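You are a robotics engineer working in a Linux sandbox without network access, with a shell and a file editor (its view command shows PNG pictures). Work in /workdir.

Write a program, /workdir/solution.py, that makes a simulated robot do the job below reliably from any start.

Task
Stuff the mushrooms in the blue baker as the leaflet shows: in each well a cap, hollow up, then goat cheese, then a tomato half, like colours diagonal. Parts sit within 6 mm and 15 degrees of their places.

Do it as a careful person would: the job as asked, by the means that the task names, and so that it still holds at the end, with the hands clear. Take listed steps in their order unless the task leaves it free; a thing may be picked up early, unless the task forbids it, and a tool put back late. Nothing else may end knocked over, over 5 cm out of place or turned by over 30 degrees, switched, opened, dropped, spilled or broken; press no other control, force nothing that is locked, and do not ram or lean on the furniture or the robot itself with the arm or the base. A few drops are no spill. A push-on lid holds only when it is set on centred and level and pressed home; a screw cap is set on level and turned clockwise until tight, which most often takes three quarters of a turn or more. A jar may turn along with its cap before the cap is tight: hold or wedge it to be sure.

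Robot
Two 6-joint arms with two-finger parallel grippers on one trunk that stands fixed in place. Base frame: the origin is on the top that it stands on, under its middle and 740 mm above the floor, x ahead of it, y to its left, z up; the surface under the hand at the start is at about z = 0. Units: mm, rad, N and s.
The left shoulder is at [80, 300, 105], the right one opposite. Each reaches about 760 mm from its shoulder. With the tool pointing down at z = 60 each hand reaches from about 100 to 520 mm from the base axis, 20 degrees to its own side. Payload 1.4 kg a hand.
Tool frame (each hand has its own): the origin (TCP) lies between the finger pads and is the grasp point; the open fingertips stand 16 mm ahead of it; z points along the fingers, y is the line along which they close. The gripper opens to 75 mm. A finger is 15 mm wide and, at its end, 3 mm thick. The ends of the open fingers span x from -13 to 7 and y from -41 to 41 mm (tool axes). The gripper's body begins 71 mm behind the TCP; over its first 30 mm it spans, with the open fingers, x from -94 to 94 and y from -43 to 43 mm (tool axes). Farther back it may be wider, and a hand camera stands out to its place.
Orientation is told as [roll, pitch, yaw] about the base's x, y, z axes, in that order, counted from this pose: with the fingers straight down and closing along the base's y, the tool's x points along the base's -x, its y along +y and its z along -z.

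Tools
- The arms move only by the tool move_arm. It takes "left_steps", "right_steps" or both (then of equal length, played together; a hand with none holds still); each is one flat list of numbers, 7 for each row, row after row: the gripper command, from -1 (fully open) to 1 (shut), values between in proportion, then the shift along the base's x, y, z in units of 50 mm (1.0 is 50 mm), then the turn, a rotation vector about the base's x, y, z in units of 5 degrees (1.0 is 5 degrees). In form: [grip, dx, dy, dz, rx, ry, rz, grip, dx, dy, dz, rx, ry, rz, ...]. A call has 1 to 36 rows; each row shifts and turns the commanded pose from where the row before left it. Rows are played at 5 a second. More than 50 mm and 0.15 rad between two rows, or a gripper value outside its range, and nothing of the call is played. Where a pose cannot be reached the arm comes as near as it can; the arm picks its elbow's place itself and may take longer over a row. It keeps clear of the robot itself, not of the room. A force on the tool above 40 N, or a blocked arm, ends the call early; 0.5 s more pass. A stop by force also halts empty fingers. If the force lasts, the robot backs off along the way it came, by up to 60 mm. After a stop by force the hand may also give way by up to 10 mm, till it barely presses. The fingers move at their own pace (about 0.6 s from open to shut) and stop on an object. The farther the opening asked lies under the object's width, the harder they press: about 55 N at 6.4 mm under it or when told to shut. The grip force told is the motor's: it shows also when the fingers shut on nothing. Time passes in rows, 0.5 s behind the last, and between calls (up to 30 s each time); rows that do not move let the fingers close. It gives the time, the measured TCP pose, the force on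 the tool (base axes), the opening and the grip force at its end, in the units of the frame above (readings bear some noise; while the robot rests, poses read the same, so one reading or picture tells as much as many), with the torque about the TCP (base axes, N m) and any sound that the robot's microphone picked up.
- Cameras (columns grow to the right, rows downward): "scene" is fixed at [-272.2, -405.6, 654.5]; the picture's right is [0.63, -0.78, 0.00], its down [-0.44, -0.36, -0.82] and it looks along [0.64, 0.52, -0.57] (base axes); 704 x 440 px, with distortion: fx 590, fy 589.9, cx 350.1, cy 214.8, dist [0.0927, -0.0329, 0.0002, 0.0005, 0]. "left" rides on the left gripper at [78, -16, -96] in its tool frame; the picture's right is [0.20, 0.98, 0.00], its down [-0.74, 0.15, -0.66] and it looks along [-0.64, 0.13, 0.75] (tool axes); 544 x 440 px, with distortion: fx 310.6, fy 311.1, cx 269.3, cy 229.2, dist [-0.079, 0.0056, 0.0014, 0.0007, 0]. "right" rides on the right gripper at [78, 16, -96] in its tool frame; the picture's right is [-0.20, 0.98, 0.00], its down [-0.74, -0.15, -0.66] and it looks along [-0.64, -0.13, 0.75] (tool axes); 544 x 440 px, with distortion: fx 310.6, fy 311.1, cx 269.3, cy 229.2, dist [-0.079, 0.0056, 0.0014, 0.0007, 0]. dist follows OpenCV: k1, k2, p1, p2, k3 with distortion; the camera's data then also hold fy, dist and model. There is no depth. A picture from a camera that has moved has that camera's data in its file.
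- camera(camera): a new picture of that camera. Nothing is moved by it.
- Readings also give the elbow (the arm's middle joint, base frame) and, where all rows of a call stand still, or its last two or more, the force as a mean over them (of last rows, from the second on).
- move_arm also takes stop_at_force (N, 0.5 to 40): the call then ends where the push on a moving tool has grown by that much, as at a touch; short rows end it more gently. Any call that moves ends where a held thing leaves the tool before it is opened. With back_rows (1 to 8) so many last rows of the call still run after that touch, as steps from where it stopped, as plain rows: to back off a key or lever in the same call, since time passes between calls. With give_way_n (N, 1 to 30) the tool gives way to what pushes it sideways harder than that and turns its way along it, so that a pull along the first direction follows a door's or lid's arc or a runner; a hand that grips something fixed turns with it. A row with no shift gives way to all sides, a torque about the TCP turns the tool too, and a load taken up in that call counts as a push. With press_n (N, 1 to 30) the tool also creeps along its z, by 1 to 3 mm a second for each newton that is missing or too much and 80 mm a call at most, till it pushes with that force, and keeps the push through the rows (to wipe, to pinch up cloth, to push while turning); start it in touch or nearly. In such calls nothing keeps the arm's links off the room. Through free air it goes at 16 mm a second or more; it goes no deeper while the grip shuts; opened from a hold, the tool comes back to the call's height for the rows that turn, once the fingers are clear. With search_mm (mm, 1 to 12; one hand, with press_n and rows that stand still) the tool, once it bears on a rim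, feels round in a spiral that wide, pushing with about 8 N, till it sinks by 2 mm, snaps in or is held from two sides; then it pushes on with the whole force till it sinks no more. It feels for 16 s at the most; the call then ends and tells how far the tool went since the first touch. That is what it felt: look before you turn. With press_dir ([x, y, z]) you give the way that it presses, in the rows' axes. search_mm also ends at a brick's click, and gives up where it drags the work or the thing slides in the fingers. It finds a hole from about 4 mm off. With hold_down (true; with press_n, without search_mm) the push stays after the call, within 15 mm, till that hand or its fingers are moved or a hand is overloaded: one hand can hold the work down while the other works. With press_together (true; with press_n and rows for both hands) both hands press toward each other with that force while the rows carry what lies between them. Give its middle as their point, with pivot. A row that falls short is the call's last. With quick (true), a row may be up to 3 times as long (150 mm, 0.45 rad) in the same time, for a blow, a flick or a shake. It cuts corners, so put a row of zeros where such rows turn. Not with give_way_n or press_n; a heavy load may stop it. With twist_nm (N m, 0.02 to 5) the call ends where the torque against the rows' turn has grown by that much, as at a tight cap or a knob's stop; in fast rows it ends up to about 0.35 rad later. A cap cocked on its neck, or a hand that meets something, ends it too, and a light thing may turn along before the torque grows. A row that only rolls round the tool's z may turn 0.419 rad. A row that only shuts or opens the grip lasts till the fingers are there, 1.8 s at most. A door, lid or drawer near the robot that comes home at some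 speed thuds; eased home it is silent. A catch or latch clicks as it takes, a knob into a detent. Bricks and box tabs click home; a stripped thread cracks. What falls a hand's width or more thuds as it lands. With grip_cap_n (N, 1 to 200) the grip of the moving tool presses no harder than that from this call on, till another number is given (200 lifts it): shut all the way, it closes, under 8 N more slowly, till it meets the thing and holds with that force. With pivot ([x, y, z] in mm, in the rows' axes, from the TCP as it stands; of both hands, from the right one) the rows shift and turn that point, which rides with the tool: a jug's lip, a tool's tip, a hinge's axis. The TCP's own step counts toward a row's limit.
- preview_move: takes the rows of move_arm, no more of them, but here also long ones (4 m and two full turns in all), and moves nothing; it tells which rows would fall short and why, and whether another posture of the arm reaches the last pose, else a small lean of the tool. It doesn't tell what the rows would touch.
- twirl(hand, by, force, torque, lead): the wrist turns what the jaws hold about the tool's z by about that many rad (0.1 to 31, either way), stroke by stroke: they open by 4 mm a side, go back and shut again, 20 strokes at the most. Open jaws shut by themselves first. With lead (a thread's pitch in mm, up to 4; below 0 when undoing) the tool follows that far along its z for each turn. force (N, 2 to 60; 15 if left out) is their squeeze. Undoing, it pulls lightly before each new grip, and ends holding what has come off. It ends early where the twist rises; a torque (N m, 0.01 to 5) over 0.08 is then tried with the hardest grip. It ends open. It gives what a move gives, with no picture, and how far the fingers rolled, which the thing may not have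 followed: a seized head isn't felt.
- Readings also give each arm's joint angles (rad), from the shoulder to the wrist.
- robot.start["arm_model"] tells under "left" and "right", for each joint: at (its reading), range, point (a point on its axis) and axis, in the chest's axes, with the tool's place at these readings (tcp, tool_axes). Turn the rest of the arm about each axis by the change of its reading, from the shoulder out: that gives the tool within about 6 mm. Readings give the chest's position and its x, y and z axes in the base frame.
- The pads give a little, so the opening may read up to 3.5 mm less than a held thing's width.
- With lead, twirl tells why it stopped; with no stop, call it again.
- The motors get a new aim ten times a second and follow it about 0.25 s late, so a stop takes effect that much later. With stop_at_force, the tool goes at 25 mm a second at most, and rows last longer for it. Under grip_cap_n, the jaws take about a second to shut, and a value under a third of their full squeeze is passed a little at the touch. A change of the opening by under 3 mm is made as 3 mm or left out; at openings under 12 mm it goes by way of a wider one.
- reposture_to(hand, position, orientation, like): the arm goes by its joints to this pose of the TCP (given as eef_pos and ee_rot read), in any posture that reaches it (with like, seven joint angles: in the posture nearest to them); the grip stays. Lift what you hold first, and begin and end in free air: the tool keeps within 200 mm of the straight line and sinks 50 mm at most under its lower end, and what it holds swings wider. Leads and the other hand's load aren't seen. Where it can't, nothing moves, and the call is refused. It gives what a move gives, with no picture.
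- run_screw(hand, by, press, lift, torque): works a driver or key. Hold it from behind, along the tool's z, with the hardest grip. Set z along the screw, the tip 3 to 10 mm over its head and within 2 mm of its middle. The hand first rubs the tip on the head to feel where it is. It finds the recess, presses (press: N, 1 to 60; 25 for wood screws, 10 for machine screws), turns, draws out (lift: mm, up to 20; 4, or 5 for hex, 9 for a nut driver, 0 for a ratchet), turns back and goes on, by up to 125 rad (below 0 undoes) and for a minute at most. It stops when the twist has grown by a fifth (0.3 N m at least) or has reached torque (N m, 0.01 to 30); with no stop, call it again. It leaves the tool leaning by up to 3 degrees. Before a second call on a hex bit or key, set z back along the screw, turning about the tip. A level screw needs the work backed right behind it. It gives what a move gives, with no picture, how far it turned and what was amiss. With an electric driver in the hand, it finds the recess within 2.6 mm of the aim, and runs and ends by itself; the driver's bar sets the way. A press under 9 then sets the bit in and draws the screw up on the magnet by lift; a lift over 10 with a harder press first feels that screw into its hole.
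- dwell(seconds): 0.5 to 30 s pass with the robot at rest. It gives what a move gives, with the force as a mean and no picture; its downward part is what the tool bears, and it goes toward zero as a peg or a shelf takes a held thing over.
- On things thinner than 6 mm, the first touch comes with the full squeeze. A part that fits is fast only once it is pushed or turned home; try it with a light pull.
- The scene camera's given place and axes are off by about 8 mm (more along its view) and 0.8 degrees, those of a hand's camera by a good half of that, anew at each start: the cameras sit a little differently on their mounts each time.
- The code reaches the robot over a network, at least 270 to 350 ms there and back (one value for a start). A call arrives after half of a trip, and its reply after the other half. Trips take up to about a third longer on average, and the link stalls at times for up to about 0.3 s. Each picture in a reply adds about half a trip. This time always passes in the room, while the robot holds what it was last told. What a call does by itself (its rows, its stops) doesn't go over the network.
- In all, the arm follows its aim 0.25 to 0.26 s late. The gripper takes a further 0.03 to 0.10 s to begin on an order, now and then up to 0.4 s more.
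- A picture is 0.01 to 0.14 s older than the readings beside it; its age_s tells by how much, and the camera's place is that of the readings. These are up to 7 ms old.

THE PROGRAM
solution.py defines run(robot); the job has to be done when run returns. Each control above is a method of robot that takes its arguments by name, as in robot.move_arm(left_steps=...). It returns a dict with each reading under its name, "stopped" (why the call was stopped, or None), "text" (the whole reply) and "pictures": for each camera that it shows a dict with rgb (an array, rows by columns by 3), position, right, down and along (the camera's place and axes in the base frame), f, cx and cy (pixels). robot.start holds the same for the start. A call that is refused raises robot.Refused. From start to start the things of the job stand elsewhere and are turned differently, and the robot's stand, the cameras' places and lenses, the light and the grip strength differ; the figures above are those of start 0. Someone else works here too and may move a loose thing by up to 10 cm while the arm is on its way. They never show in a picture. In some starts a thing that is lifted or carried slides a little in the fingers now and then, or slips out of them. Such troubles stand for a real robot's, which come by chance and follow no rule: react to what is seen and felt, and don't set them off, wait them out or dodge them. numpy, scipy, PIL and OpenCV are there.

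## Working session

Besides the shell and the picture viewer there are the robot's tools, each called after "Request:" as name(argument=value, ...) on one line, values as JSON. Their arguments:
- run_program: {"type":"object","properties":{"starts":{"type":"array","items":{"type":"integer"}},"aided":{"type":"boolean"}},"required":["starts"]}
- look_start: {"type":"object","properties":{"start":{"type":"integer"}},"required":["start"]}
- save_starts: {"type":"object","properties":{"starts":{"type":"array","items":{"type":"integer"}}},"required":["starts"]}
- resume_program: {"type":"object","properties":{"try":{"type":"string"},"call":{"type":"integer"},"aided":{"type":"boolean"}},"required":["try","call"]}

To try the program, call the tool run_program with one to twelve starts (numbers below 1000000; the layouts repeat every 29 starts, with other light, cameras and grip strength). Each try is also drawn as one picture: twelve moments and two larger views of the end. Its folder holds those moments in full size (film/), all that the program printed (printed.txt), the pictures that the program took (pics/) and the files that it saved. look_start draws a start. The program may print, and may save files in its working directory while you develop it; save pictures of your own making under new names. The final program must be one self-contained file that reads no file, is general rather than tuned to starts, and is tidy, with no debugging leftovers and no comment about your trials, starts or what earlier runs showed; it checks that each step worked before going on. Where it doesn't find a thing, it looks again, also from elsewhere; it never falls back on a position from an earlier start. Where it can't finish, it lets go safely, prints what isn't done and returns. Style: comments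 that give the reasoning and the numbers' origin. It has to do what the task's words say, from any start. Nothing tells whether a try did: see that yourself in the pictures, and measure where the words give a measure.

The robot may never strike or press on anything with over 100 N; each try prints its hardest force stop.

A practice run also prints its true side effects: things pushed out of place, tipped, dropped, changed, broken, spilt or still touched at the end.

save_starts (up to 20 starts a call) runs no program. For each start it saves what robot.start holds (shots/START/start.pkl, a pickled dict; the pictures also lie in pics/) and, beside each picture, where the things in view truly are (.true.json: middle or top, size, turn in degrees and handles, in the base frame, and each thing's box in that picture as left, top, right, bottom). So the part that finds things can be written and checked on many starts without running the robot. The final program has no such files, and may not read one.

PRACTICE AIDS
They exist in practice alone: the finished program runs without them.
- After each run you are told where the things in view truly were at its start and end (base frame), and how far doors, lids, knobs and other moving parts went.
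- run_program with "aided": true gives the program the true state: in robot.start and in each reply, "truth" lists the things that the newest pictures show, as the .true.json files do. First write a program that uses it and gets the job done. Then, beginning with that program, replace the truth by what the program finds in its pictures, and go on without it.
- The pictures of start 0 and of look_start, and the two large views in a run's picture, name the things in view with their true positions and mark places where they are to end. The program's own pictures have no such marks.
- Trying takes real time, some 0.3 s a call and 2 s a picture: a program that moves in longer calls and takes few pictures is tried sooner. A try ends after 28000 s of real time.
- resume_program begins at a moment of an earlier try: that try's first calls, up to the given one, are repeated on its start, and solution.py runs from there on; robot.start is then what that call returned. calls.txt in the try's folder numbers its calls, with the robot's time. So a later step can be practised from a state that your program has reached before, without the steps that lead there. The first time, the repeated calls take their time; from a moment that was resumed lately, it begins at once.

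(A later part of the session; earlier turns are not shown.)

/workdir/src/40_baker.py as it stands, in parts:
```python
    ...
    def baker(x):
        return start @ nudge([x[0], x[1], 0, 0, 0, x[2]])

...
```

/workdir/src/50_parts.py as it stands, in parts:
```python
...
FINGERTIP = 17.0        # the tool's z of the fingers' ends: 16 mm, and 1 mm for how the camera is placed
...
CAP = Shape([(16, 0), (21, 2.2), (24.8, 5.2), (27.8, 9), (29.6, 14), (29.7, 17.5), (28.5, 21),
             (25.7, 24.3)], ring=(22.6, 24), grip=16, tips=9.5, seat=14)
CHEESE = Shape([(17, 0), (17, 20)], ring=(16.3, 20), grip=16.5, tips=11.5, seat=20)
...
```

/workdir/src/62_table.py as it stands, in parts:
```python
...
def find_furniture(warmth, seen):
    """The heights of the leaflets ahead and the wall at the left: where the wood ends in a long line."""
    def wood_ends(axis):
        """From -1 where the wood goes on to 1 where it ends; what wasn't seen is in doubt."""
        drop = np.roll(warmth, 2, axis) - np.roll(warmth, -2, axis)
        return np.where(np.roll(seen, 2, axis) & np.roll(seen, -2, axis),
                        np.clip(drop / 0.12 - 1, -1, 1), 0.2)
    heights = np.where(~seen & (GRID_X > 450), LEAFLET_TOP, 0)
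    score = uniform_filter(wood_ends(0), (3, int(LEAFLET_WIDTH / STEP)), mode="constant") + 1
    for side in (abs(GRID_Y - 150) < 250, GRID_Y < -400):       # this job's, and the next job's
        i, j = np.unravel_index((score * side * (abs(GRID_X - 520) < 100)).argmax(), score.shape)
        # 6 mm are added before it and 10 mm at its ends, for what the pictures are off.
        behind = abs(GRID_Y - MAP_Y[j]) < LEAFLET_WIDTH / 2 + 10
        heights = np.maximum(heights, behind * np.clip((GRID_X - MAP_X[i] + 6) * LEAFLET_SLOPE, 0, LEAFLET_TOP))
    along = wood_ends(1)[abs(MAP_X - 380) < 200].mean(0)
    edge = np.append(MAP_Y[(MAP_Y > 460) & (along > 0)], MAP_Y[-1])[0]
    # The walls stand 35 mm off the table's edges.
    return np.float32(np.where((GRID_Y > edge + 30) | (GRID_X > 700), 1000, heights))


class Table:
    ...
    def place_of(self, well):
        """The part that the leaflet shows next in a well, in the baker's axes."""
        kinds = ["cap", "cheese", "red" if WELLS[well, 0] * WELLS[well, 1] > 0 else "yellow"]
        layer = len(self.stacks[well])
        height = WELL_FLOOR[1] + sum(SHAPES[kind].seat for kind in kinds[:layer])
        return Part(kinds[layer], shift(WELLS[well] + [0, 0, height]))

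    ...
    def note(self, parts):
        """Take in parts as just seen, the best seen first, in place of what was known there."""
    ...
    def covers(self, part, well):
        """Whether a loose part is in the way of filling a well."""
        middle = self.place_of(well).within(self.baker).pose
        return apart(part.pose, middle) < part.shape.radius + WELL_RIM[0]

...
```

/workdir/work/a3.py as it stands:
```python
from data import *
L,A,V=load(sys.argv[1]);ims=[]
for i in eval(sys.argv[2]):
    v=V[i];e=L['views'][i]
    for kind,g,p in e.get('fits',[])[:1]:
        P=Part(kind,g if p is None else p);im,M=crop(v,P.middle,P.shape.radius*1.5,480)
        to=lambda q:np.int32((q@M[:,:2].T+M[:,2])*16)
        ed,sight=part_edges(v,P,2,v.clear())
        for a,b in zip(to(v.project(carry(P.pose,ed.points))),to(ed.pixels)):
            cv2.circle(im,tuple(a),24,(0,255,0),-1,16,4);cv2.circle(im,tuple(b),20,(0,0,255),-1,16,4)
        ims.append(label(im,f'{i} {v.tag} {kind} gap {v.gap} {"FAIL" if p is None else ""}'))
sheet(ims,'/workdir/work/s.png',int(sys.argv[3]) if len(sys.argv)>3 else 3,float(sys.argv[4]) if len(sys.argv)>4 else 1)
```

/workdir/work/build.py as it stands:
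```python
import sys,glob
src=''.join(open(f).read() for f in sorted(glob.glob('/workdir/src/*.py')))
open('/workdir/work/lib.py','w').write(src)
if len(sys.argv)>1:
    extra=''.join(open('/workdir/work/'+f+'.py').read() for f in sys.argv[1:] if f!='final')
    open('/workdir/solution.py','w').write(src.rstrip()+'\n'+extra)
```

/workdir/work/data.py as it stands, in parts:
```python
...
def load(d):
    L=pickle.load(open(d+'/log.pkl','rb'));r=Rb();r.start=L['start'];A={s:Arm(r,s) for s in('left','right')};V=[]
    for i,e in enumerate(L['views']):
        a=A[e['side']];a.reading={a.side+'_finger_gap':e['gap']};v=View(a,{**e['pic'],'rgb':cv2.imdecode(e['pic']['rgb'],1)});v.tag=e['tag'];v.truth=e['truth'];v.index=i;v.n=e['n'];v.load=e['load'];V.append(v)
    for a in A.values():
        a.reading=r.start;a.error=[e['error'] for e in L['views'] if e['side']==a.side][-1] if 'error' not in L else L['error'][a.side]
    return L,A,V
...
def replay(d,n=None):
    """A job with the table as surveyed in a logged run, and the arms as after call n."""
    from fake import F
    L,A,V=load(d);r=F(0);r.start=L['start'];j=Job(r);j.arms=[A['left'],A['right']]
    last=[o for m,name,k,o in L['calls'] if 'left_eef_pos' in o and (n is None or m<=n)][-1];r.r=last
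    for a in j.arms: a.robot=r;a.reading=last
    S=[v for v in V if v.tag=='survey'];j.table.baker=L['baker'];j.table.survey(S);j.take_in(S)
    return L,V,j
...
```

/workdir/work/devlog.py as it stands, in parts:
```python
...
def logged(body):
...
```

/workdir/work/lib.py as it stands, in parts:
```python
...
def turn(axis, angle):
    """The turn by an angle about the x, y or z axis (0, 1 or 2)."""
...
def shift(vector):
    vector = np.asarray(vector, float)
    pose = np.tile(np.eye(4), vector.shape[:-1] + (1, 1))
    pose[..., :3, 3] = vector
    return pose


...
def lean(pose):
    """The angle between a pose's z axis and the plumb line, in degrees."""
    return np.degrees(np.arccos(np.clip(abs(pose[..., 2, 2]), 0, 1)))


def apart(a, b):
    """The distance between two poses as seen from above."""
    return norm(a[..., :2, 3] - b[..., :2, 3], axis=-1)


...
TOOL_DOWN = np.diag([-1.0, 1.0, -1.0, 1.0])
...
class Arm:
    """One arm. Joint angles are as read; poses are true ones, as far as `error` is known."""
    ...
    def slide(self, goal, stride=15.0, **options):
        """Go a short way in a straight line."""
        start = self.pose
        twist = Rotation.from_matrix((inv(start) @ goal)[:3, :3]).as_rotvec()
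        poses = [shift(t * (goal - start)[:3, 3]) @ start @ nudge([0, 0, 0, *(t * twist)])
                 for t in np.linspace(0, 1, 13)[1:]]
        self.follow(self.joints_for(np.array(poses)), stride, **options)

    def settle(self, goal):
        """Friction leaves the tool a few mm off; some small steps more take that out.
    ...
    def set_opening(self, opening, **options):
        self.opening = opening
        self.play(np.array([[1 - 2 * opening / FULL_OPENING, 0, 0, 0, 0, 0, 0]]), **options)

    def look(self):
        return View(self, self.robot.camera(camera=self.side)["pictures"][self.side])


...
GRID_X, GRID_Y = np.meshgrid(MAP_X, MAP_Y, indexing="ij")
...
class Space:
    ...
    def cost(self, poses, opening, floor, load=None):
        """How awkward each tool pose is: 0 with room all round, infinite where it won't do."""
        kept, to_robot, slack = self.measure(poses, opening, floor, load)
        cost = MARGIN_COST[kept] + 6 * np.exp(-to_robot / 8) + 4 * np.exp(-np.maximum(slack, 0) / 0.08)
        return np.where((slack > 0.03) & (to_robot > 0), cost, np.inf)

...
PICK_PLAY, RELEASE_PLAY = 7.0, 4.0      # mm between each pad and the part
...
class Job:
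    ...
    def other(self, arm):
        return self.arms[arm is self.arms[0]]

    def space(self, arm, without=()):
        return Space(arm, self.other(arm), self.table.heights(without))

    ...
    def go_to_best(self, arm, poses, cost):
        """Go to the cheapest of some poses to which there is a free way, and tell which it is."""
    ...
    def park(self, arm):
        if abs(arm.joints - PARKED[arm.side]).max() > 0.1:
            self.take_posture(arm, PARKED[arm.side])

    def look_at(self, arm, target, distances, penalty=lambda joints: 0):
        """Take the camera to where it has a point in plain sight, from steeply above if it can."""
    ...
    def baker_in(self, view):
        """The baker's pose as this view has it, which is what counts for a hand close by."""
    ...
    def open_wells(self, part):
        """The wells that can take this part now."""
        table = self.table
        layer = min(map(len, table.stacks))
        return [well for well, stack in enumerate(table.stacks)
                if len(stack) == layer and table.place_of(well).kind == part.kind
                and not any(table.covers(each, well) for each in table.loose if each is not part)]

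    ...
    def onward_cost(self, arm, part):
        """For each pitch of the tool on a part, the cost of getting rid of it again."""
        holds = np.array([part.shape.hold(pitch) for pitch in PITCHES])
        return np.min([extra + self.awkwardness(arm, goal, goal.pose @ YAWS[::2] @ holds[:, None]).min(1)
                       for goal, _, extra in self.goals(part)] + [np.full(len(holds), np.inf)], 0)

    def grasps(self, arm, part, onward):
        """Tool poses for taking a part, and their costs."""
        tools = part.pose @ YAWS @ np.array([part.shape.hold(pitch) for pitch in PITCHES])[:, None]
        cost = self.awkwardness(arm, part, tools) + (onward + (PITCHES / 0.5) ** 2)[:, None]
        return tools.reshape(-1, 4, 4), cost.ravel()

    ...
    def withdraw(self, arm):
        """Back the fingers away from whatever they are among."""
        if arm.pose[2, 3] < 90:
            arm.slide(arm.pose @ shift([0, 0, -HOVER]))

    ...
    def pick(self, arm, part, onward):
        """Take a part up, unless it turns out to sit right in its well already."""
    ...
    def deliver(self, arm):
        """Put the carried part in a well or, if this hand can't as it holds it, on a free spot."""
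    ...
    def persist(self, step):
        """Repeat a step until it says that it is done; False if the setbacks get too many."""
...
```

View /workdir/runs/013_start3/film.png

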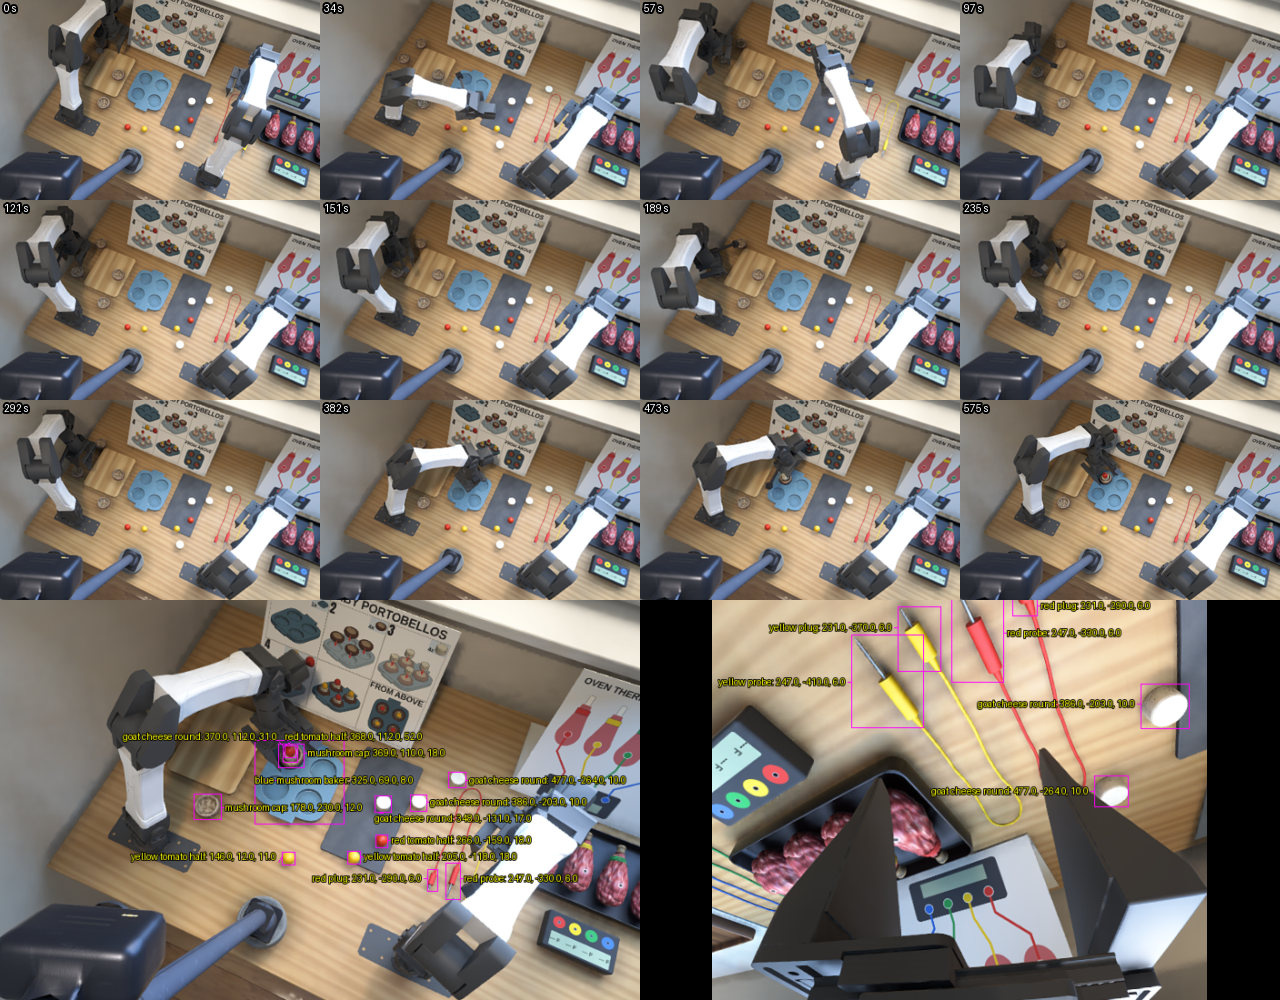

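```bash
cd /workdir/work && python3 a3.py ../runs/013_start3 "[23,25,26,29,30,32,33,35,36,37,39,40]" 4 0.8; grep -i -n "broke\|crack\|sound\|dent" -r ../runs/013_start3/calls.txt ../runs/013_start3/printed.txt | head; ls ../runs/013_start3; sed -n '352,362p' ../runs/013_start3/calls.txt | cut -c1-300; python3 - <<'EOF'
import pickle
L=pickle.load(open('/workdir/runs/013_start3/log.pkl','rb'))
print(L['calls'][360][3].keys()); print([t for t in L['views'][-1]['truth'] if 'red tom' in t['name'] or 'cheese' in t['name'] or 'cap' in t['name']])
EOF
```

```text
calls.txt
film
film.png
log.pkl
notes.txt
pics
printed.txt
solution.py
352 508.6 s move_arm
353 510.4 s dwell
354 511.8 s move_arm
355 514.0 s move_arm
356 515.8 s dwell
357 517.1 s move_arm
358 519.4 s move_arm
359 521.2 s dwell
360 522.5 s move_arm
361 524.9 s move_arm
362 526.7 s dwell
dict_keys(['stopped', 't', 'left_eef_pos', 'left_ee_rot', 'left_ft_force', 'left_mean force', 'left_torque', 'left_finger_gap', 'left_finger_force', 'left_joint angles', 'left_elbow', 'right_eef_pos', 'right_ee_rot', 'right_ft_force', 'right_mean force', 'right_torque', 'right_finger_gap', 'right_finger_force', 'right_joint angles', 'right_elbow', "left joints allow a turn about the tool's z of"])
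[{'name': 'mushroom cap', 'centre': [264.0, 417.0, 12.0], 'size': [59.0, 59.0, 24.0], 'yaw': -123.0, 'tilt': 0, 'foot_top_z': [0.0, 24.0]}, {'name': 'goat cheese round', 'centre': [348.0, -131.0, 17.0], 'size': [34.0, 34.0, 20.0], 'yaw': -109.0, 'tilt': 0, 'foot_top_z': [7.0, 27.0]}, {'name': 'red tomato half', 'centre': [368.0, 112.0, 52.0], 'size': [27.0, 26.0, 21.0], 'yaw': 77.0, 'tilt': 0, 'foot_top_z': [41.0, 62.0]}, {'name': 'mushroom cap', 'centre': [451.0, 395.0, 12.0], 'size': [59.0, 59.0, 24.0], 'yaw': -58.0, 'tilt': 0, 'foot_top_z': [0.0, 24.0]}, {'name': 'goat cheese round', 'centre': [477.0, -264.0, 10.0], 'size': [34.0, 34.0, 20.0], 'yaw': 102.0, 'tilt': 0, 'foot_top_z': [0.0, 20.0]}, {'name': 'mushroom cap', 'centre': [178.0, 230.0, 12.0], 'size': [59.0, 59.0, 24.0], 'yaw': 6.0, 'tilt': 0, 'foot_top_z': [0.0, 24.0]}, {'name': 'goat cheese round', 'centre': [386.0, -203.0, 10.0], 'size': [34.0, 34.0, 20.0], 'yaw': 5.0, 'tilt': 0, 'foot_top_z': [0.0, 20.0]}, {'name': 'mushroom cap', 'centre': [369.0, 110.0, 18.0], 'size': [59.0, 59.0, 24.0], 'yaw': 76.0, 'tilt': 0, 'foot_top_z': [6.0, 30.0]}, {'name': 'goat cheese round', 'centre': [370.0, 112.0, 31.0], 'size': [34.0, 34.0, 20.0], 'yaw': 116.0, 'tilt': 0, 'foot_top_z': [21.0, 41.0]}, {'name': 'red tomato half', 'centre': [266.0, -159.0, 18.0], 'size': [27.0, 26.0, 21.0], 'yaw': 126.0, 'tilt': 0, 'foot_top_z': [7.0, 28.0]}]
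```

View /workdir/work/s.png

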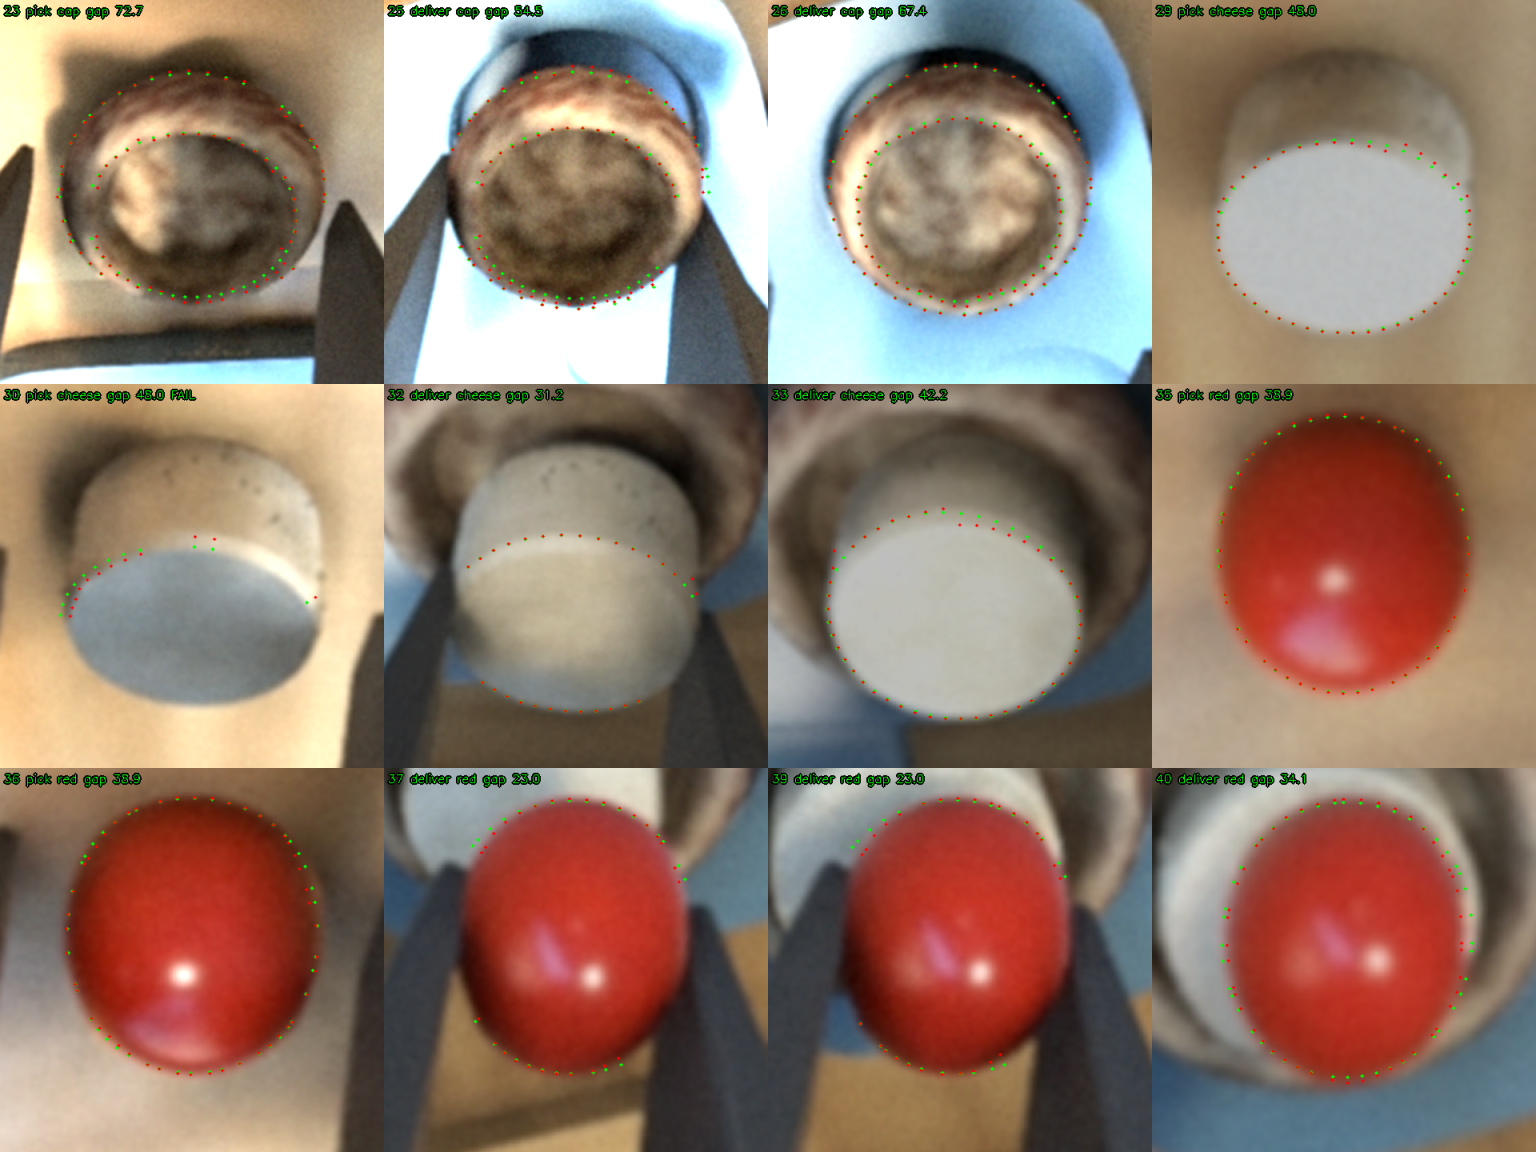

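```bash
cd /workdir
python3 - <<'EOF'
import re
p='/workdir/src/62_table.py';s=open(p).read()
s=s.replace("""    # The walls stand 35 mm off the table's edges.
    return np.float32(np.where((GRID_Y > edge + 30)""","""    # The wall stands 24 mm off the table's edge, as felt with the hand.
    return np.float32(np.where((GRID_Y > edge + 20)""");open(p,'w').write(s)
p='/workdir/src/40_baker.py';s=open(p).read();open(p,'w').write(s)
EOF
cat > work/g3.py <<'EOF'
def experiment(robot):
    job = Job(robot); TAG[0] = 'survey'; job.persist(job.get_bearings); T = job.table
    arm = job.arms[0]; job.park(job.other(arm))
    r = lambda a: (a.gap, a.reading[a.side + '_finger_force'])
    for cap in (200, 3):
        arm.set_opening(40, grip_cap_n=cap); out = [r(arm)]
        for k in range(1, 11): arm.set_opening(40 - 0.6 * k); out.append(arm.gap)
        note('creep', cap, out)
        for step in (3.2, 5, 8, 14):
            out = []
            for k in range(5):
                ask = 25 + 0.37 * k; arm.set_opening(ask + step); a = arm.gap - ask - step; t = arm.reading['t']; arm.set_opening(ask); out.append((round(a, 1), round(arm.gap - ask, 1), r(arm)[1]))
            note('step', cap, step, out, 't %.1f' % (arm.reading['t'] - t))
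    plain = Arm.set_opening; mode = [200]
    def trial(self, opening, **k):
        if opening: return plain(self, opening, **k)
        d = min(self.opening, 73.4) - 2 * PICK_PLAY; out = []
        for ask in np.arange(d + 1.5, d - 6, -0.5):
            plain(self, ask + 4, grip_cap_n=mode[0]); plain(self, ask); out.append((round(float(ask), 1), *r(self)))
            if r(self)[1] > 4: break
        self.reading = self.robot.dwell(seconds=1)
        note('ladder', round(d), mode[0], out, r(self))
    Arm.set_opening = trial
    def check(self, arm): pass
    Job.check_grip = check
    for layer, kinds in enumerate((('cap',), ('cheese',), ('red', 'yellow'))):
        job.open_wells = lambda part: [w for w in (0, 2) if len(T.stacks[w]) == layer and T.place_of(w).kind == part.kind]
        for mode[0] in (200, 3):
            opts = []
            for p in T.loose:
                if p.kind in kinds and lean(p.pose) < 10 and job.open_wells(p) and apart(p.pose, T.baker) > 90:
                    on = job.onward_cost(arm, p); opts.append((job.grasps(arm, p, on)[1].min(), p, on))
            c, p, on = min(opts, key=lambda o: o[0]); w = job.open_wells(p)
            try:
                job.pick(arm, p, on); job.deliver(arm)
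            except Setback as e:
                note('setback', e)
                for k in job.open_wells(p):
                    if T.covers(T.loose[0], k): T.stacks[k].append(T.place_of(k)); T.loose.pop(0); break
                job.withdraw(arm)
    TAG[0] = 'end'; job.look_at(arm, T.baker[:3, 3], (200,))
run = logged(experiment)
EOF
sed -i 's/^WELL_RIM, WELL_FLOOR = (31.3, 13.6), (29.0, 7.3) .*/WELL_RIM, WELL_FLOOR = (31.3, 13.6), (29.0, 7.3)      # radius and height of these edges\nWELL_BOTTOM = 6.0/' src/40_baker.py
sed -i 's/height = WELL_FLOOR\[1\] + sum/height = WELL_BOTTOM + sum/' src/62_table.py
sed -i 's/tips=9.5, seat=14)/tips=11, seat=15)/' src/50_parts.py
python3 work/build.py devlog g2 g3
```

```text
(no output)
```

Request:
run_program(starts=[32,23], aided=true)

```text
start 32: the program ran to its end; ended at 319 s after 216 calls; force stops 0; side effects: baby cap broken; picture: runs/014_start32/film.png
truly, at the start (base frame, mm): blue mushroom baker middle [325.0, 69.0, 8.0], turned -90.0 degrees; mushroom cap middle [341.0, 428.0, 12.0], turned -125.0 degrees; goat cheese round middle [348.0, -131.0, 17.0], turned -109.0 degrees; red tomato half middle [124.0, 83.0, 11.0], turned -14.0 degrees; mushroom cap middle [451.0, 395.0, 12.0], turned -58.0 degrees; goat cheese round middle [477.0, -264.0, 10.0], turned 102.0 degrees; yellow tomato half middle [205.0, -118.0, 18.0], turned -78.0 degrees; mushroom cap middle [178.0, 230.0, 12.0], turned 6.0 degrees; goat cheese round middle [386.0, -203.0, 10.0], turned 5.0 degrees; yellow tomato half middle [146.0, 12.0, 11.0], turned 161.0 degrees; mushroom cap middle [328.0, 232.0, 24.0], turned 90.0 degrees; goat cheese round middle [146.0, -157.0, 10.0], turned 26.0 degrees; red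 tomato half middle [266.0, -159.0, 18.0], turned 126.0 degrees; red probe lead middle [377.0, -309.0, 2.0]; small maple board middle [333.0, 281.0, 6.0], turned -89.0 degrees; yellow probe lead middle [377.0, -389.0, 2.0]
truly, at the end (base frame, mm): blue mushroom baker middle [325.0, 69.0, 8.0], turned -90.0 degrees; mushroom cap middle [341.0, 428.0, 12.0], turned -125.0 degrees; goat cheese round middle [348.0, -131.0, 17.0], turned -109.0 degrees; red tomato half middle [124.0, 83.0, 11.0], turned -14.0 degrees; mushroom cap middle [451.0, 395.0, 12.0], turned -58.0 degrees; goat cheese round middle [477.0, -264.0, 10.0], turned 102.0 degrees; yellow tomato half middle [205.0, -118.0, 18.0], turned -78.0 degrees; mushroom cap middle [178.0, 230.0, 12.0], turned 6.0 degrees; goat cheese round middle [386.0, -203.0, 10.0], turned 5.0 degrees; yellow tomato half middle [146.0, 12.0, 11.0], turned 161.0 degrees; mushroom cap middle [325.0, 233.0, 24.0], turned 90.0 degrees; goat cheese round middle [146.0, -157.0, 10.0], turned 26.0 degrees; red tomato half middle [266.0, -159.0, 18.0], turned 126.0 degrees; small maple board middle [333.0, 281.0, 6.0], turned -89.0 degrees; red probe middle [247.0, -330.0, 6.0], turned 90.0 degrees; yellow plug middle [231.0, -370.0, 6.0], turned 90.0 degrees
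Traceback (most recent call last):
  File "solution.py", line 1475, in run
    try: body(_Robot(robot))
         ~~~~^^^^^^^^^^^^^^^
  File "solution.py", line 1538, in experiment
    c, p, on = min(opts, key=lambda o: o[0]); w = job.open_wells(p)
               ~~~^^^^^^^^^^^^^^^^^^^^^^^^^^
ValueError: min() iterable argument is empty

cpu 12 views 27

start 23: the program ran to its end; ended at 224 s after 154 calls; force stops 0; side effects: none; picture: runs/014_start23/film.png
truly, at the start (base frame, mm): blue mushroom baker middle [330.0, 180.0, 8.0], turned -90.0 degrees; mushroom cap middle [438.0, 518.0, 12.0], turned 92.0 degrees; goat cheese round middle [369.0, 54.0, 17.0], turned -14.0 degrees; red tomato half middle [183.0, -25.0, 14.0], turned -143.0 degrees; mushroom cap middle [247.0, 361.0, 24.0], turned -154.0 degrees; goat cheese round middle [254.0, -142.0, 10.0], turned -38.0 degrees; yellow tomato half middle [531.0, -135.0, 11.0], turned 105.0 degrees; mushroom cap middle [343.0, 477.0, 24.0], turned -74.0 degrees; goat cheese round middle [423.0, -80.0, 17.0], turned 138.0 degrees; yellow tomato half middle [343.0, -157.0, 11.0], turned 150.0 degrees; mushroom cap middle [200.0, 244.0, 12.0], turned -3.0 degrees; goat cheese round middle [305.0, 28.0, 17.0], turned 6.0 degrees; red tomato half middle [164.0, 167.0, 11.0], turned 98.0 degrees; yellow probe lead middle [377.0, -289.0, 2.0]; red-tied lamb shank middle [393.0, -387.0, 32.0], turned 0.0 degrees; red probe lead middle [377.0, -209.0, 2.0]
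truly, at the end (base frame, mm): blue mushroom baker middle [330.0, 180.0, 8.0], turned -90.0 degrees; mushroom cap middle [438.0, 518.0, 12.0], turned 92.0 degrees; goat cheese round middle [369.0, 54.0, 17.0], turned -14.0 degrees; red tomato half middle [183.0, -25.0, 14.0], turned -143.0 degrees; mushroom cap middle [244.0, 453.0, 24.0], turned -158.0 degrees; goat cheese round middle [254.0, -142.0, 10.0], turned -38.0 degrees; yellow tomato half middle [531.0, -135.0, 11.0], turned 105.0 degrees; mushroom cap middle [343.0, 477.0, 24.0], turned -74.0 degrees; goat cheese round middle [423.0, -80.0, 17.0], turned 138.0 degrees; yellow tomato half middle [343.0, -157.0, 11.0], turned 150.0 degrees; mushroom cap middle [200.0, 244.0, 12.0], turned -3.0 degrees; goat cheese round middle [305.0, 28.0, 17.0], turned 6.0 degrees; red tomato half middle [164.0, 167.0, 11.0], turned 98.0 degrees; small maple board middle [298.0, 434.0, 6.0], turned -98.0 degrees; yellow probe middle [247.0, -310.0, 6.0], turned 90.0 degrees; red-tied lamb shank middle [393.0, -387.0, 32.0], turned 0.0 degrees
Traceback (most recent call last):
  File "solution.py", line 1475, in run
    try: body(_Robot(robot))
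         ~~~~^^^^^^^^^^^^^^^
  File "solution.py", line 1538, in experiment
    c, p, on = min(opts, key=lambda o: o[0]); w = job.open_wells(p)
               ~~~^^^^^^^^^^^^^^^^^^^^^^^^^^
ValueError: min() iterable argument is empty

cpu 12 views 24
```

```bash
cd /workdir && for s in 32 23; do cat runs/014_start$s/notes.txt | grep -v LOOSE | cut -c1-420; echo; done
```

```text
creep 200 [(40.0, 0.1), 40.0, 40.0, 37.0, 37.0, 37.0, 37.0, 37.0, 34.0, 34.0, 34.0]
step 200 3.2 [(-0.2, 0.1, 0.1), (0.4, -0.3, 0.1), (0.1, 0.3, 0.0), (-0.3, -0.1, 0.1), (0.3, -0.5, 0.0)] t 1.6
step 200 5 [(0.0, 0.1, 0.0), (-0.4, -0.3, 0.2), (0.2, 0.3, 0.0), (-0.2, -0.1, 0.0), (0.6, -0.5, 0.0)] t 1.6
step 200 8 [(0.0, 0.1, 0.2), (-0.4, -0.3, 0.0), (0.3, 0.3, 0.0), (-0.1, -0.1, 0.0), (0.5, -0.5, 0.0)] t 1.1
step 200 14 [(0.1, 0.1, 0.0), (-0.3, -0.3, 0.0), (0.3, 0.3, 0.1), (-0.1, -0.1, 0.0), (0.5, -0.5, 0.1)] t 1.4
creep 3 [(40.0, 0.1), 40.0, 37.0, 37.0, 37.0, 37.0, 37.0, 34.0, 34.0, 34.0, 34.0]
step 3 3.2 [(-1.2, -1.1, 0.1), (0.4, -0.3, 0.3), (0.1, -0.6, 0.1), (-0.3, -1.0, 0.1), (0.3, 0.5, 0.1)] t 1.7
step 3 5 [(0.0, 1.0, 0.1), (-0.4, 0.6, 0.0), (0.2, -0.6, 0.0), (-0.2, -1.0, 0.0), (0.6, -1.4, 0.0)] t 1.2
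step 3 8 [(0.0, 1.0, 0.0), (-0.4, -1.5, 0.0), (0.3, -1.8, 0.0), (-0.1, 0.9, 0.1), (0.5, -1.4, 0.1)] t 1.5
step 3 14 [(0.1, 1.0, 0.0), (-0.3, -1.5, 0.1), (0.3, -0.6, 0.1), (-0.1, -1.0, 0.0), (-0.5, -1.4, 0.2)] t 1.7
PICK 147 left cap [326.4 231.4  18.5] lean 1
  fit v22 cap (array([1. , 2.8, 2. ]), 'lean', 1, 'z', 10.2) gap 72.0
  fit v23 cap (array([ 0.6,  1.5, -0. ]), 'lean', 1, 'z', 10.2) gap 72.0
STOPPED 175 move_arm stopped in row 1 (left hand): the held thing left the tool; the commanded pose is now the measured one
setback stopped in row 1 (left hand): the held thing left the tool; the commanded pose is now the measured one
PICK 176 left cap [325.6 232.5  22.4] lean 0
  fit v25 cap (array([1. , 2.5, 0.4]), 'lean', 6, 'z', 4.7) gap 74.9
  fit v26 cap (array([0.4, 1.4, 2.3]), 'lean', 3, 'z', 6.9) gap 74.9
STOPPED 215 move_arm stopped in row 1 (left hand): the held thing left the tool; the commanded pose is now the measured one
setback stopped in row 1 (left hand): the held thing left the tool; the commanded pose is now the measured one

creep 200 [(40.0, 0.0), 40.0, 40.0, 37.0, 37.0, 37.0, 37.0, 37.0, 34.0, 34.0, 34.0]
step 200 3.2 [(-0.1, 0.1, 0.1), (0.3, -0.3, 0.1), (-0.0, 0.2, 0.1), (-0.4, -0.2, 0.1), (0.3, -0.6, 0.0)] t 1.1
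step 200 5 [(0.0, 0.1, 0.1), (-0.4, -0.3, 0.1), (0.3, 0.2, 0.1), (-0.1, -0.2, 0.0), (0.4, -0.6, 0.1)] t 1.3
step 200 8 [(0.0, 0.1, 0.1), (-0.4, -0.3, 0.0), (0.3, 0.2, 0.0), (-0.1, -0.2, 0.0), (0.4, -0.6, 0.1)] t 1.2
step 200 14 [(0.0, 0.1, 0.0), (-0.4, -0.3, 0.1), (0.3, 0.2, 0.0), (-0.1, -0.2, 0.0), (0.4, -0.6, 0.1)] t 1.2
creep 3 [(40.0, 0.0), 40.0, 37.0, 37.0, 37.0, 37.0, 37.0, 34.0, 34.0, 34.0, 34.0]
step 3 3.2 [(-1.2, -1.0, 0.1), (0.3, -0.3, 0.1), (-0.0, -0.6, 0.0), (-0.4, -1.0, 0.0), (0.3, -0.6, 0.1)] t 1.5
step 3 5 [(0.0, 0.9, 0.1), (-0.4, 0.5, 0.0), (0.3, -1.7, 0.0), (-0.1, 0.9, 0.0), (-0.5, 0.5, 0.1)] t 1.3
step 3 8 [(0.0, -1.0, 0.1), (-0.4, 0.5, 0.0), (0.3, -1.7, 0.1), (-0.1, 0.9, 0.2), (-0.5, 0.5, 0.0)] t 1.2
step 3 14 [(0.0, -1.0, 0.1), (-0.4, 0.5, 0.1), (0.3, -1.7, 0.2), (-0.1, 0.9, 0.1), (-0.5, -1.4, 0.0)] t 1.6
PICK 147 left cap [246.4 362.1  21.1] lean 1
  fit v22 cap None gap 71.0
setback the cap wasn't seen where it lay
PICK 152 left cap [246.3 362.2  22.7] lean 0
setback the cap wasn't seen where it lay
```

```bash
cd /workdir && python3 - <<'EOF'
import pickle,numpy as np
L=pickle.load(open('/workdir/runs/014_start32/log.pkl','rb'))
np.set_printoptions(suppress=True,linewidth=200,precision=1)
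for n,name,k,o in L['calls'][150:]:
    if name=='move_arm' and 'left_steps' in k:
        r=np.reshape(k['left_steps'],(-1,7));print(n,'t%.1f'%o['t'],'ask %.1f'%(37.5*(1-r[-1,0])),k.get('grip_cap_n',''),r[:,1:4].sum(0)*50,np.array(o['left_eef_pos']),o['left_finger_gap'],o['left_finger_force'],o['stopped'] and 'STOP')
    else: print(n,name)
EOF
cd work; python3 a3.py ../runs/014_start32 "[22,23,25,26]" 4 0.8
```

```text
151 camera
152 t231.9 ask 73.4  [ -0.2   3.2 -34.6] [324.7 229.   51.5] 72.0 0.0 None
153 t233.6 ask 73.4  [  0.2   1.8 -13.7] [325.7 230.5  37.7] 72.0 0.0 None
154 camera
155 t235.4 ask 73.4  [-0.3  1.8  0. ] [324.8 232.8  36.8] 72.0 0.1 None
156 t236.5 ask 64.9 200 [0. 0. 0.] [324.3 233.1  35.8] 65.0 0.0 None
157 t237.8 ask 60.9  [0. 0. 0.] [324.4 233.1  35.9] 61.0 0.2 None
158 t238.9 ask 64.4 200 [0. 0. 0.] [324.4 233.2  35.9] 64.0 0.0 None
159 t240.0 ask 60.4  [0. 0. 0.] [324.5 233.2  35.9] 60.1 0.0 None
160 t241.6 ask 63.9 200 [0. 0. 0.] [324.5 233.3  35.9] 64.0 0.1 None
161 t242.7 ask 59.9  [0. 0. 0.] [324.5 233.3  35.9] 60.1 0.2 None
162 t244.3 ask 63.4 200 [0. 0. 0.] [324.5 233.3  35.9] 63.0 0.0 None
163 t245.5 ask 59.4  [0. 0. 0.] [324.5 233.3  35.9] 58.9 0.0 None
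164 t246.6 ask 62.9 200 [0. 0. 0.] [324.5 233.3  35.9] 63.0 0.0 None
165 t247.9 ask 58.9  [0. 0. 0.] [324.5 233.3  35.9] 58.9 0.0 None
166 t249.1 ask 62.4 200 [0. 0. 0.] [324.5 233.3  35.9] 62.0 0.1 None
167 t250.2 ask 58.4  [0. 0. 0.] [324.5 233.3  35.9] 58.1 0.6 None
168 t251.8 ask 61.9 200 [0. 0. 0.] [324.5 233.3  35.9] 62.2 0.1 None
169 t252.9 ask 57.9  [0. 0. 0.] [324.5 233.3  35.9] 58.2 0.4 None
170 t254.6 ask 61.4 200 [0. 0. 0.] [324.5 233.3  35.9] 61.2 0.0 None
171 t256.2 ask 57.4  [0. 0. 0.] [324.5 233.3  35.9] 57.4 1.0 None
172 t257.3 ask 60.9 200 [0. 0. 0.] [324.5 233.3  35.9] 61.5 0.0 None
173 t258.8 ask 56.9  [0. 0. 0.] [324.5 233.3  35.9] 55.4 3.7 None
174 t260.0 ask 60.4 200 [0. 0. 0.] [324.5 233.3  35.9] 60.5 0.0 None
175 t261.4 ask 56.4  [0. 0. 0.] [324.5 233.3  35.9] 56.8 0.1 STOP
176 t263.2 ask 56.4  [ 0.8 -0.4 49.9] [324.7 232.8  83.7] 56.8 0.1 None
177 t265.8 ask 75.0  [-1.4 13.  25.3] [324.3 245.8 110.7] 74.9 0.1 None
178 camera
179 t268.6 ask 73.4  [ -1.3 -14.4 -29. ] [321.4 231.5  82.9] 74.9 0.1 None
180 camera
181 t270.8 ask 73.4  [  2.1   2.4 -38.8] [325.2 232.1  45.6] 74.9 0.2 None
182 t272.6 ask 73.4  [ -1.9   1.9 -13.4] [322.3 233.9  31.5] 74.9 0.1 None
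183 camera
184 t274.2 ask 73.4  [1.4 1.4 2.9] [323.7 235.9  32.5] 74.9 0.1 None
185 t275.3 ask 73.4  [-0.  -0.6  1.9] [323.2 235.2  33.4] 74.9 0.1 None
186 t276.9 ask 64.9 3 [0. 0. 0.] [322.7 236.3  33.4] 65.0 0.0 None
187 t278.5 ask 60.9  [0. 0. 0.] [322.8 236.3  33.4] 60.9 0.0 None
188 t280.2 ask 64.4 3 [0. 0. 0.] [322.9 236.3  33.5] 65.0 0.1 None
189 t281.2 ask 60.4  [0. 0. 0.] [322.9 236.3  33.5] 60.9 0.1 None
190 t282.9 ask 63.9 3 [0. 0. 0.] [323.  236.4  33.5] 63.8 0.1 None
191 t284.4 ask 59.9  [0. 0. 0.] [323.1 236.4  33.6] 59.9 0.1 None
192 t286.1 ask 63.4 3 [0. 0. 0.] [323.1 236.4  33.6] 63.8 0.1 None
193 t287.2 ask 59.4  [0. 0. 0.] [323.2 236.4  33.7] 59.9 0.1 None
194 t288.3 ask 62.9 3 [0. 0. 0.] [323.2 236.5  33.7] 62.9 0.1 None
195 t289.4 ask 58.9  [0. 0. 0.] [323.5 236.4  33.7] 58.9 0.1 None
196 t290.6 ask 62.4 3 [0. 0. 0.] [323.5 236.4  33.7] 62.9 0.1 None
197 t291.9 ask 58.4  [0. 0. 0.] [323.6 236.4  33.8] 58.9 0.0 None
198 t293.6 ask 61.9 3 [0. 0. 0.] [323.6 236.4  33.8] 61.9 0.1 None
199 t294.7 ask 57.9  [0. 0. 0.] [323.7 236.5  33.8] 58.0 0.0 None
200 t296.3 ask 61.4 3 [0. 0. 0.] [323.7 236.5  33.9] 61.9 0.0 None
201 t297.6 ask 57.4  [0. 0. 0.] [323.8 236.5  33.9] 58.0 0.0 None
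202 t299.2 ask 60.9 3 [0. 0. 0.] [323.8 236.2  34. ] 60.9 0.1 None
203 t300.8 ask 56.9  [0. 0. 0.] [324.  236.4  34.1] 56.8 0.1 None
204 t301.9 ask 60.4 3 [0. 0. 0.] [324.  236.3  34.1] 60.9 0.1 None
205 t303.1 ask 56.4  [0. 0. 0.] [324.  236.5  34.1] 56.8 0.1 None
206 t304.3 ask 59.9 3 [0. 0. 0.] [323.7 236.2  34.1] 59.9 0.0 None
207 t305.5 ask 55.9  [0. 0. 0.] [323.9 236.5  34.1] 55.9 0.1 None
208 t307.1 ask 59.4 3 [0. 0. 0.] [323.9 236.4  34.1] 59.9 0.0 None
209 t308.2 ask 55.4  [0. 0. 0.] [323.8 236.4  34.2] 55.9 0.0 None
210 t309.3 ask 58.9 3 [0. 0. 0.] [323.5 236.4  34.2] 58.9 0.2 None
211 t310.9 ask 54.9  [0. 0. 0.] [323.7 236.6  34.1] 55.0 1.2 None
212 t312.5 ask 58.4 3 [0. 0. 0.] [323.7 236.7  34.1] 58.0 0.1 None
213 t313.7 ask 54.4  [0. 0. 0.] [323.6 236.4  34.1] 54.3 1.3 None
214 t315.3 ask 57.9 3 [0. 0. 0.] [323.7 236.6  34.1] 58.2 0.0 None
215 t316.7 ask 53.9  [0. 0. 0.] [323.7 236.6  34.1] 51.7 6.6 STOP
216 t318.9 ask 53.9  [ 0.9 -0.2 49.9] [323.1 236.   82.5] 53.8 0.0 None
```

View /workdir/work/s.png

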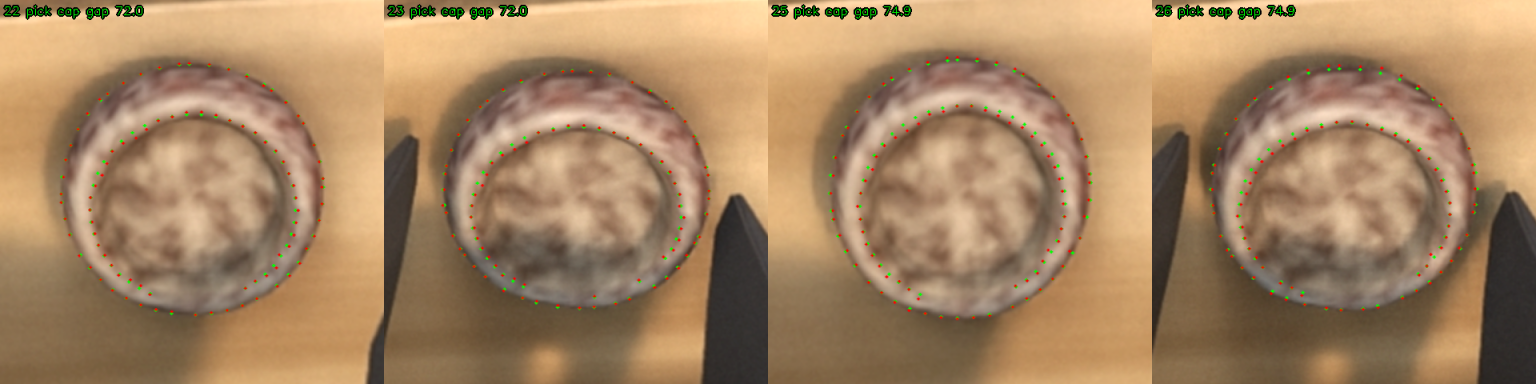

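```bash
cd /workdir && cat > work/g3.py <<'EOF'
class Skip(Exception): pass
def experiment(robot):
    job = Job(robot); TAG[0] = 'survey'; job.persist(job.get_bearings); T = job.table
    arm = job.arms[0]; job.park(job.other(arm)); plain = Arm.set_opening
    r = lambda a: '%.1f/%.1f' % (a.gap, a.reading[a.side + '_finger_force'])
    def shut(a, ask, **k):
        try: plain(a, ask, **k)
        except Setback: note('stop')
    arm.opening = 34
    c = np.array([T.baker @ shift([x, 0, 40]) @ turn(2, y) @ TOOL_DOWN @ shift([-2, 0, -17]) for x in (42, -42) for y in (0, np.pi)])
    at = shift([0, 0, -30]) @ c[job.go_to_best(arm, c, job.space(arm).cost(c, 34, 0))]
    v = arm.look(); at = job.baker_in(v) @ inv(T.baker) @ at
    arm.slide(shift([0, 0, 10]) @ at, stride=6); arm.settle(shift([0, 0, 10]) @ at); arm.slide(at, stride=3); arm.settle(at)
    for cap in (200, 3, 6):
        out = []
        for ask in [*np.arange(24, 17, -0.5), *([0, 0, 0] if cap < 200 else [])]:
            shut(arm, 31, grip_cap_n=200); g = arm.gap; t = arm.reading['t']; shut(arm, ask, grip_cap_n=cap); a = r(arm); t = arm.reading['t'] - t
            arm.reading = robot.dwell(seconds=0.5); out.append('%.1f>%.1f: %s %s t%.1f' % (g, ask, a, r(arm), t))
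        note('rigid', cap, '\n   ' + '\n   '.join(out))
    shut(arm, 33, grip_cap_n=200); job.withdraw(arm)
    mode = [200]
    def trial(self, opening, **k):
        d = self.opening - 2 * PICK_PLAY; out = []
        for ask in np.r_[np.arange(d + .5, d - 3.6, -1), np.arange(d + .5, d - 2.6, -1)]:
            shut(self, d + 8, grip_cap_n=200); g = self.gap; shut(self, ask, grip_cap_n=mode[0]); a = r(self)
            self.reading = robot.dwell(seconds=0.5); out.append('%.1f>%.1f: %s %s' % (g, ask, a, r(self)))
        note('part', round(d), mode[0], '\n   ' + '\n   '.join(out)); shut(self, d + 12, grip_cap_n=200); raise Skip
    Arm.set_opening = trial
    for kinds in (('cap',), ('cheese',), ('red', 'yellow')):
        opts = sorted(((job.grasps(a, p, 0)[1].min(), i, a, p) for i, p in enumerate(T.loose) for a in job.arms[:1] if p.kind in kinds and lean(p.pose) < 10), key=lambda o: o[:2])
        for mode[0], (_, _, a, p) in zip((200, 4), opts):
            try: job.pick(a, p, 0)
            except (Skip, Setback) as e: note(repr(e)); job.withdraw(a)
run = logged(experiment)
EOF
python3 work/build.py devlog g2 g3
```

```text
(no output)
```

Request:
run_program(starts=[23], aided=true)

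```text
start 23: the program ran to its end; ended at 605 s after 434 calls; force stops 0; side effects: tomato half broken; tomato half broken; picture: runs/015_start23/film.png
truly, at the start (base frame, mm): blue mushroom baker middle [330.0, 180.0, 8.0], turned -90.0 degrees; mushroom cap middle [438.0, 518.0, 12.0], turned 92.0 degrees; goat cheese round middle [369.0, 54.0, 17.0], turned -14.0 degrees; red tomato half middle [183.0, -25.0, 14.0], turned -143.0 degrees; mushroom cap middle [247.0, 361.0, 24.0], turned -154.0 degrees; goat cheese round middle [254.0, -142.0, 10.0], turned -38.0 degrees; yellow tomato half middle [531.0, -135.0, 11.0], turned 105.0 degrees; mushroom cap middle [343.0, 477.0, 24.0], turned -74.0 degrees; goat cheese round middle [423.0, -80.0, 17.0], turned 138.0 degrees; yellow tomato half middle [343.0, -157.0, 11.0], turned 150.0 degrees; mushroom cap middle [200.0, 244.0, 12.0], turned -3.0 degrees; goat cheese round middle [305.0, 28.0, 17.0], turned 6.0 degrees; red tomato half middle [164.0, 167.0, 11.0], turned 98.0 degrees; yellow probe lead middle [377.0, -289.0, 2.0]; red-tied lamb shank middle [393.0, -387.0, 32.0], turned 0.0 degrees; red probe lead middle [377.0, -209.0, 2.0]
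truly, at the end (base frame, mm): blue mushroom baker middle [330.0, 180.0, 8.0], turned -90.0 degrees; mushroom cap middle [438.0, 518.0, 12.0], turned 92.0 degrees; goat cheese round middle [367.0, 56.0, 17.0], turned -15.0 degrees; red tomato half middle [183.0, -25.0, 14.0], turned -143.0 degrees; mushroom cap middle [248.0, 362.0, 24.0], turned -153.0 degrees; goat cheese round middle [254.0, -142.0, 10.0], turned -38.0 degrees; yellow tomato half middle [531.0, -135.0, 11.0], turned 105.0 degrees; mushroom cap middle [343.0, 477.0, 24.0], turned -74.0 degrees; goat cheese round middle [423.0, -80.0, 17.0], turned 138.0 degrees; yellow tomato half middle [343.0, -157.0, 11.0], turned 150.0 degrees; mushroom cap middle [200.0, 244.0, 12.0], turned -3.0 degrees; goat cheese round middle [305.0, 29.0, 17.0], turned 7.0 degrees; yellow probe middle [247.0, -310.0, 6.0], turned 90.0 degrees; red-tied lamb shank middle [393.0, -387.0, 32.0], turned 0.0 degrees; yellow plug middle [231.0, -270.0, 6.0], turned 90.0 degrees; slate board middle [335.0, -13.0, 4.0], turned -90.0 degrees
cpu 16 views 40
```

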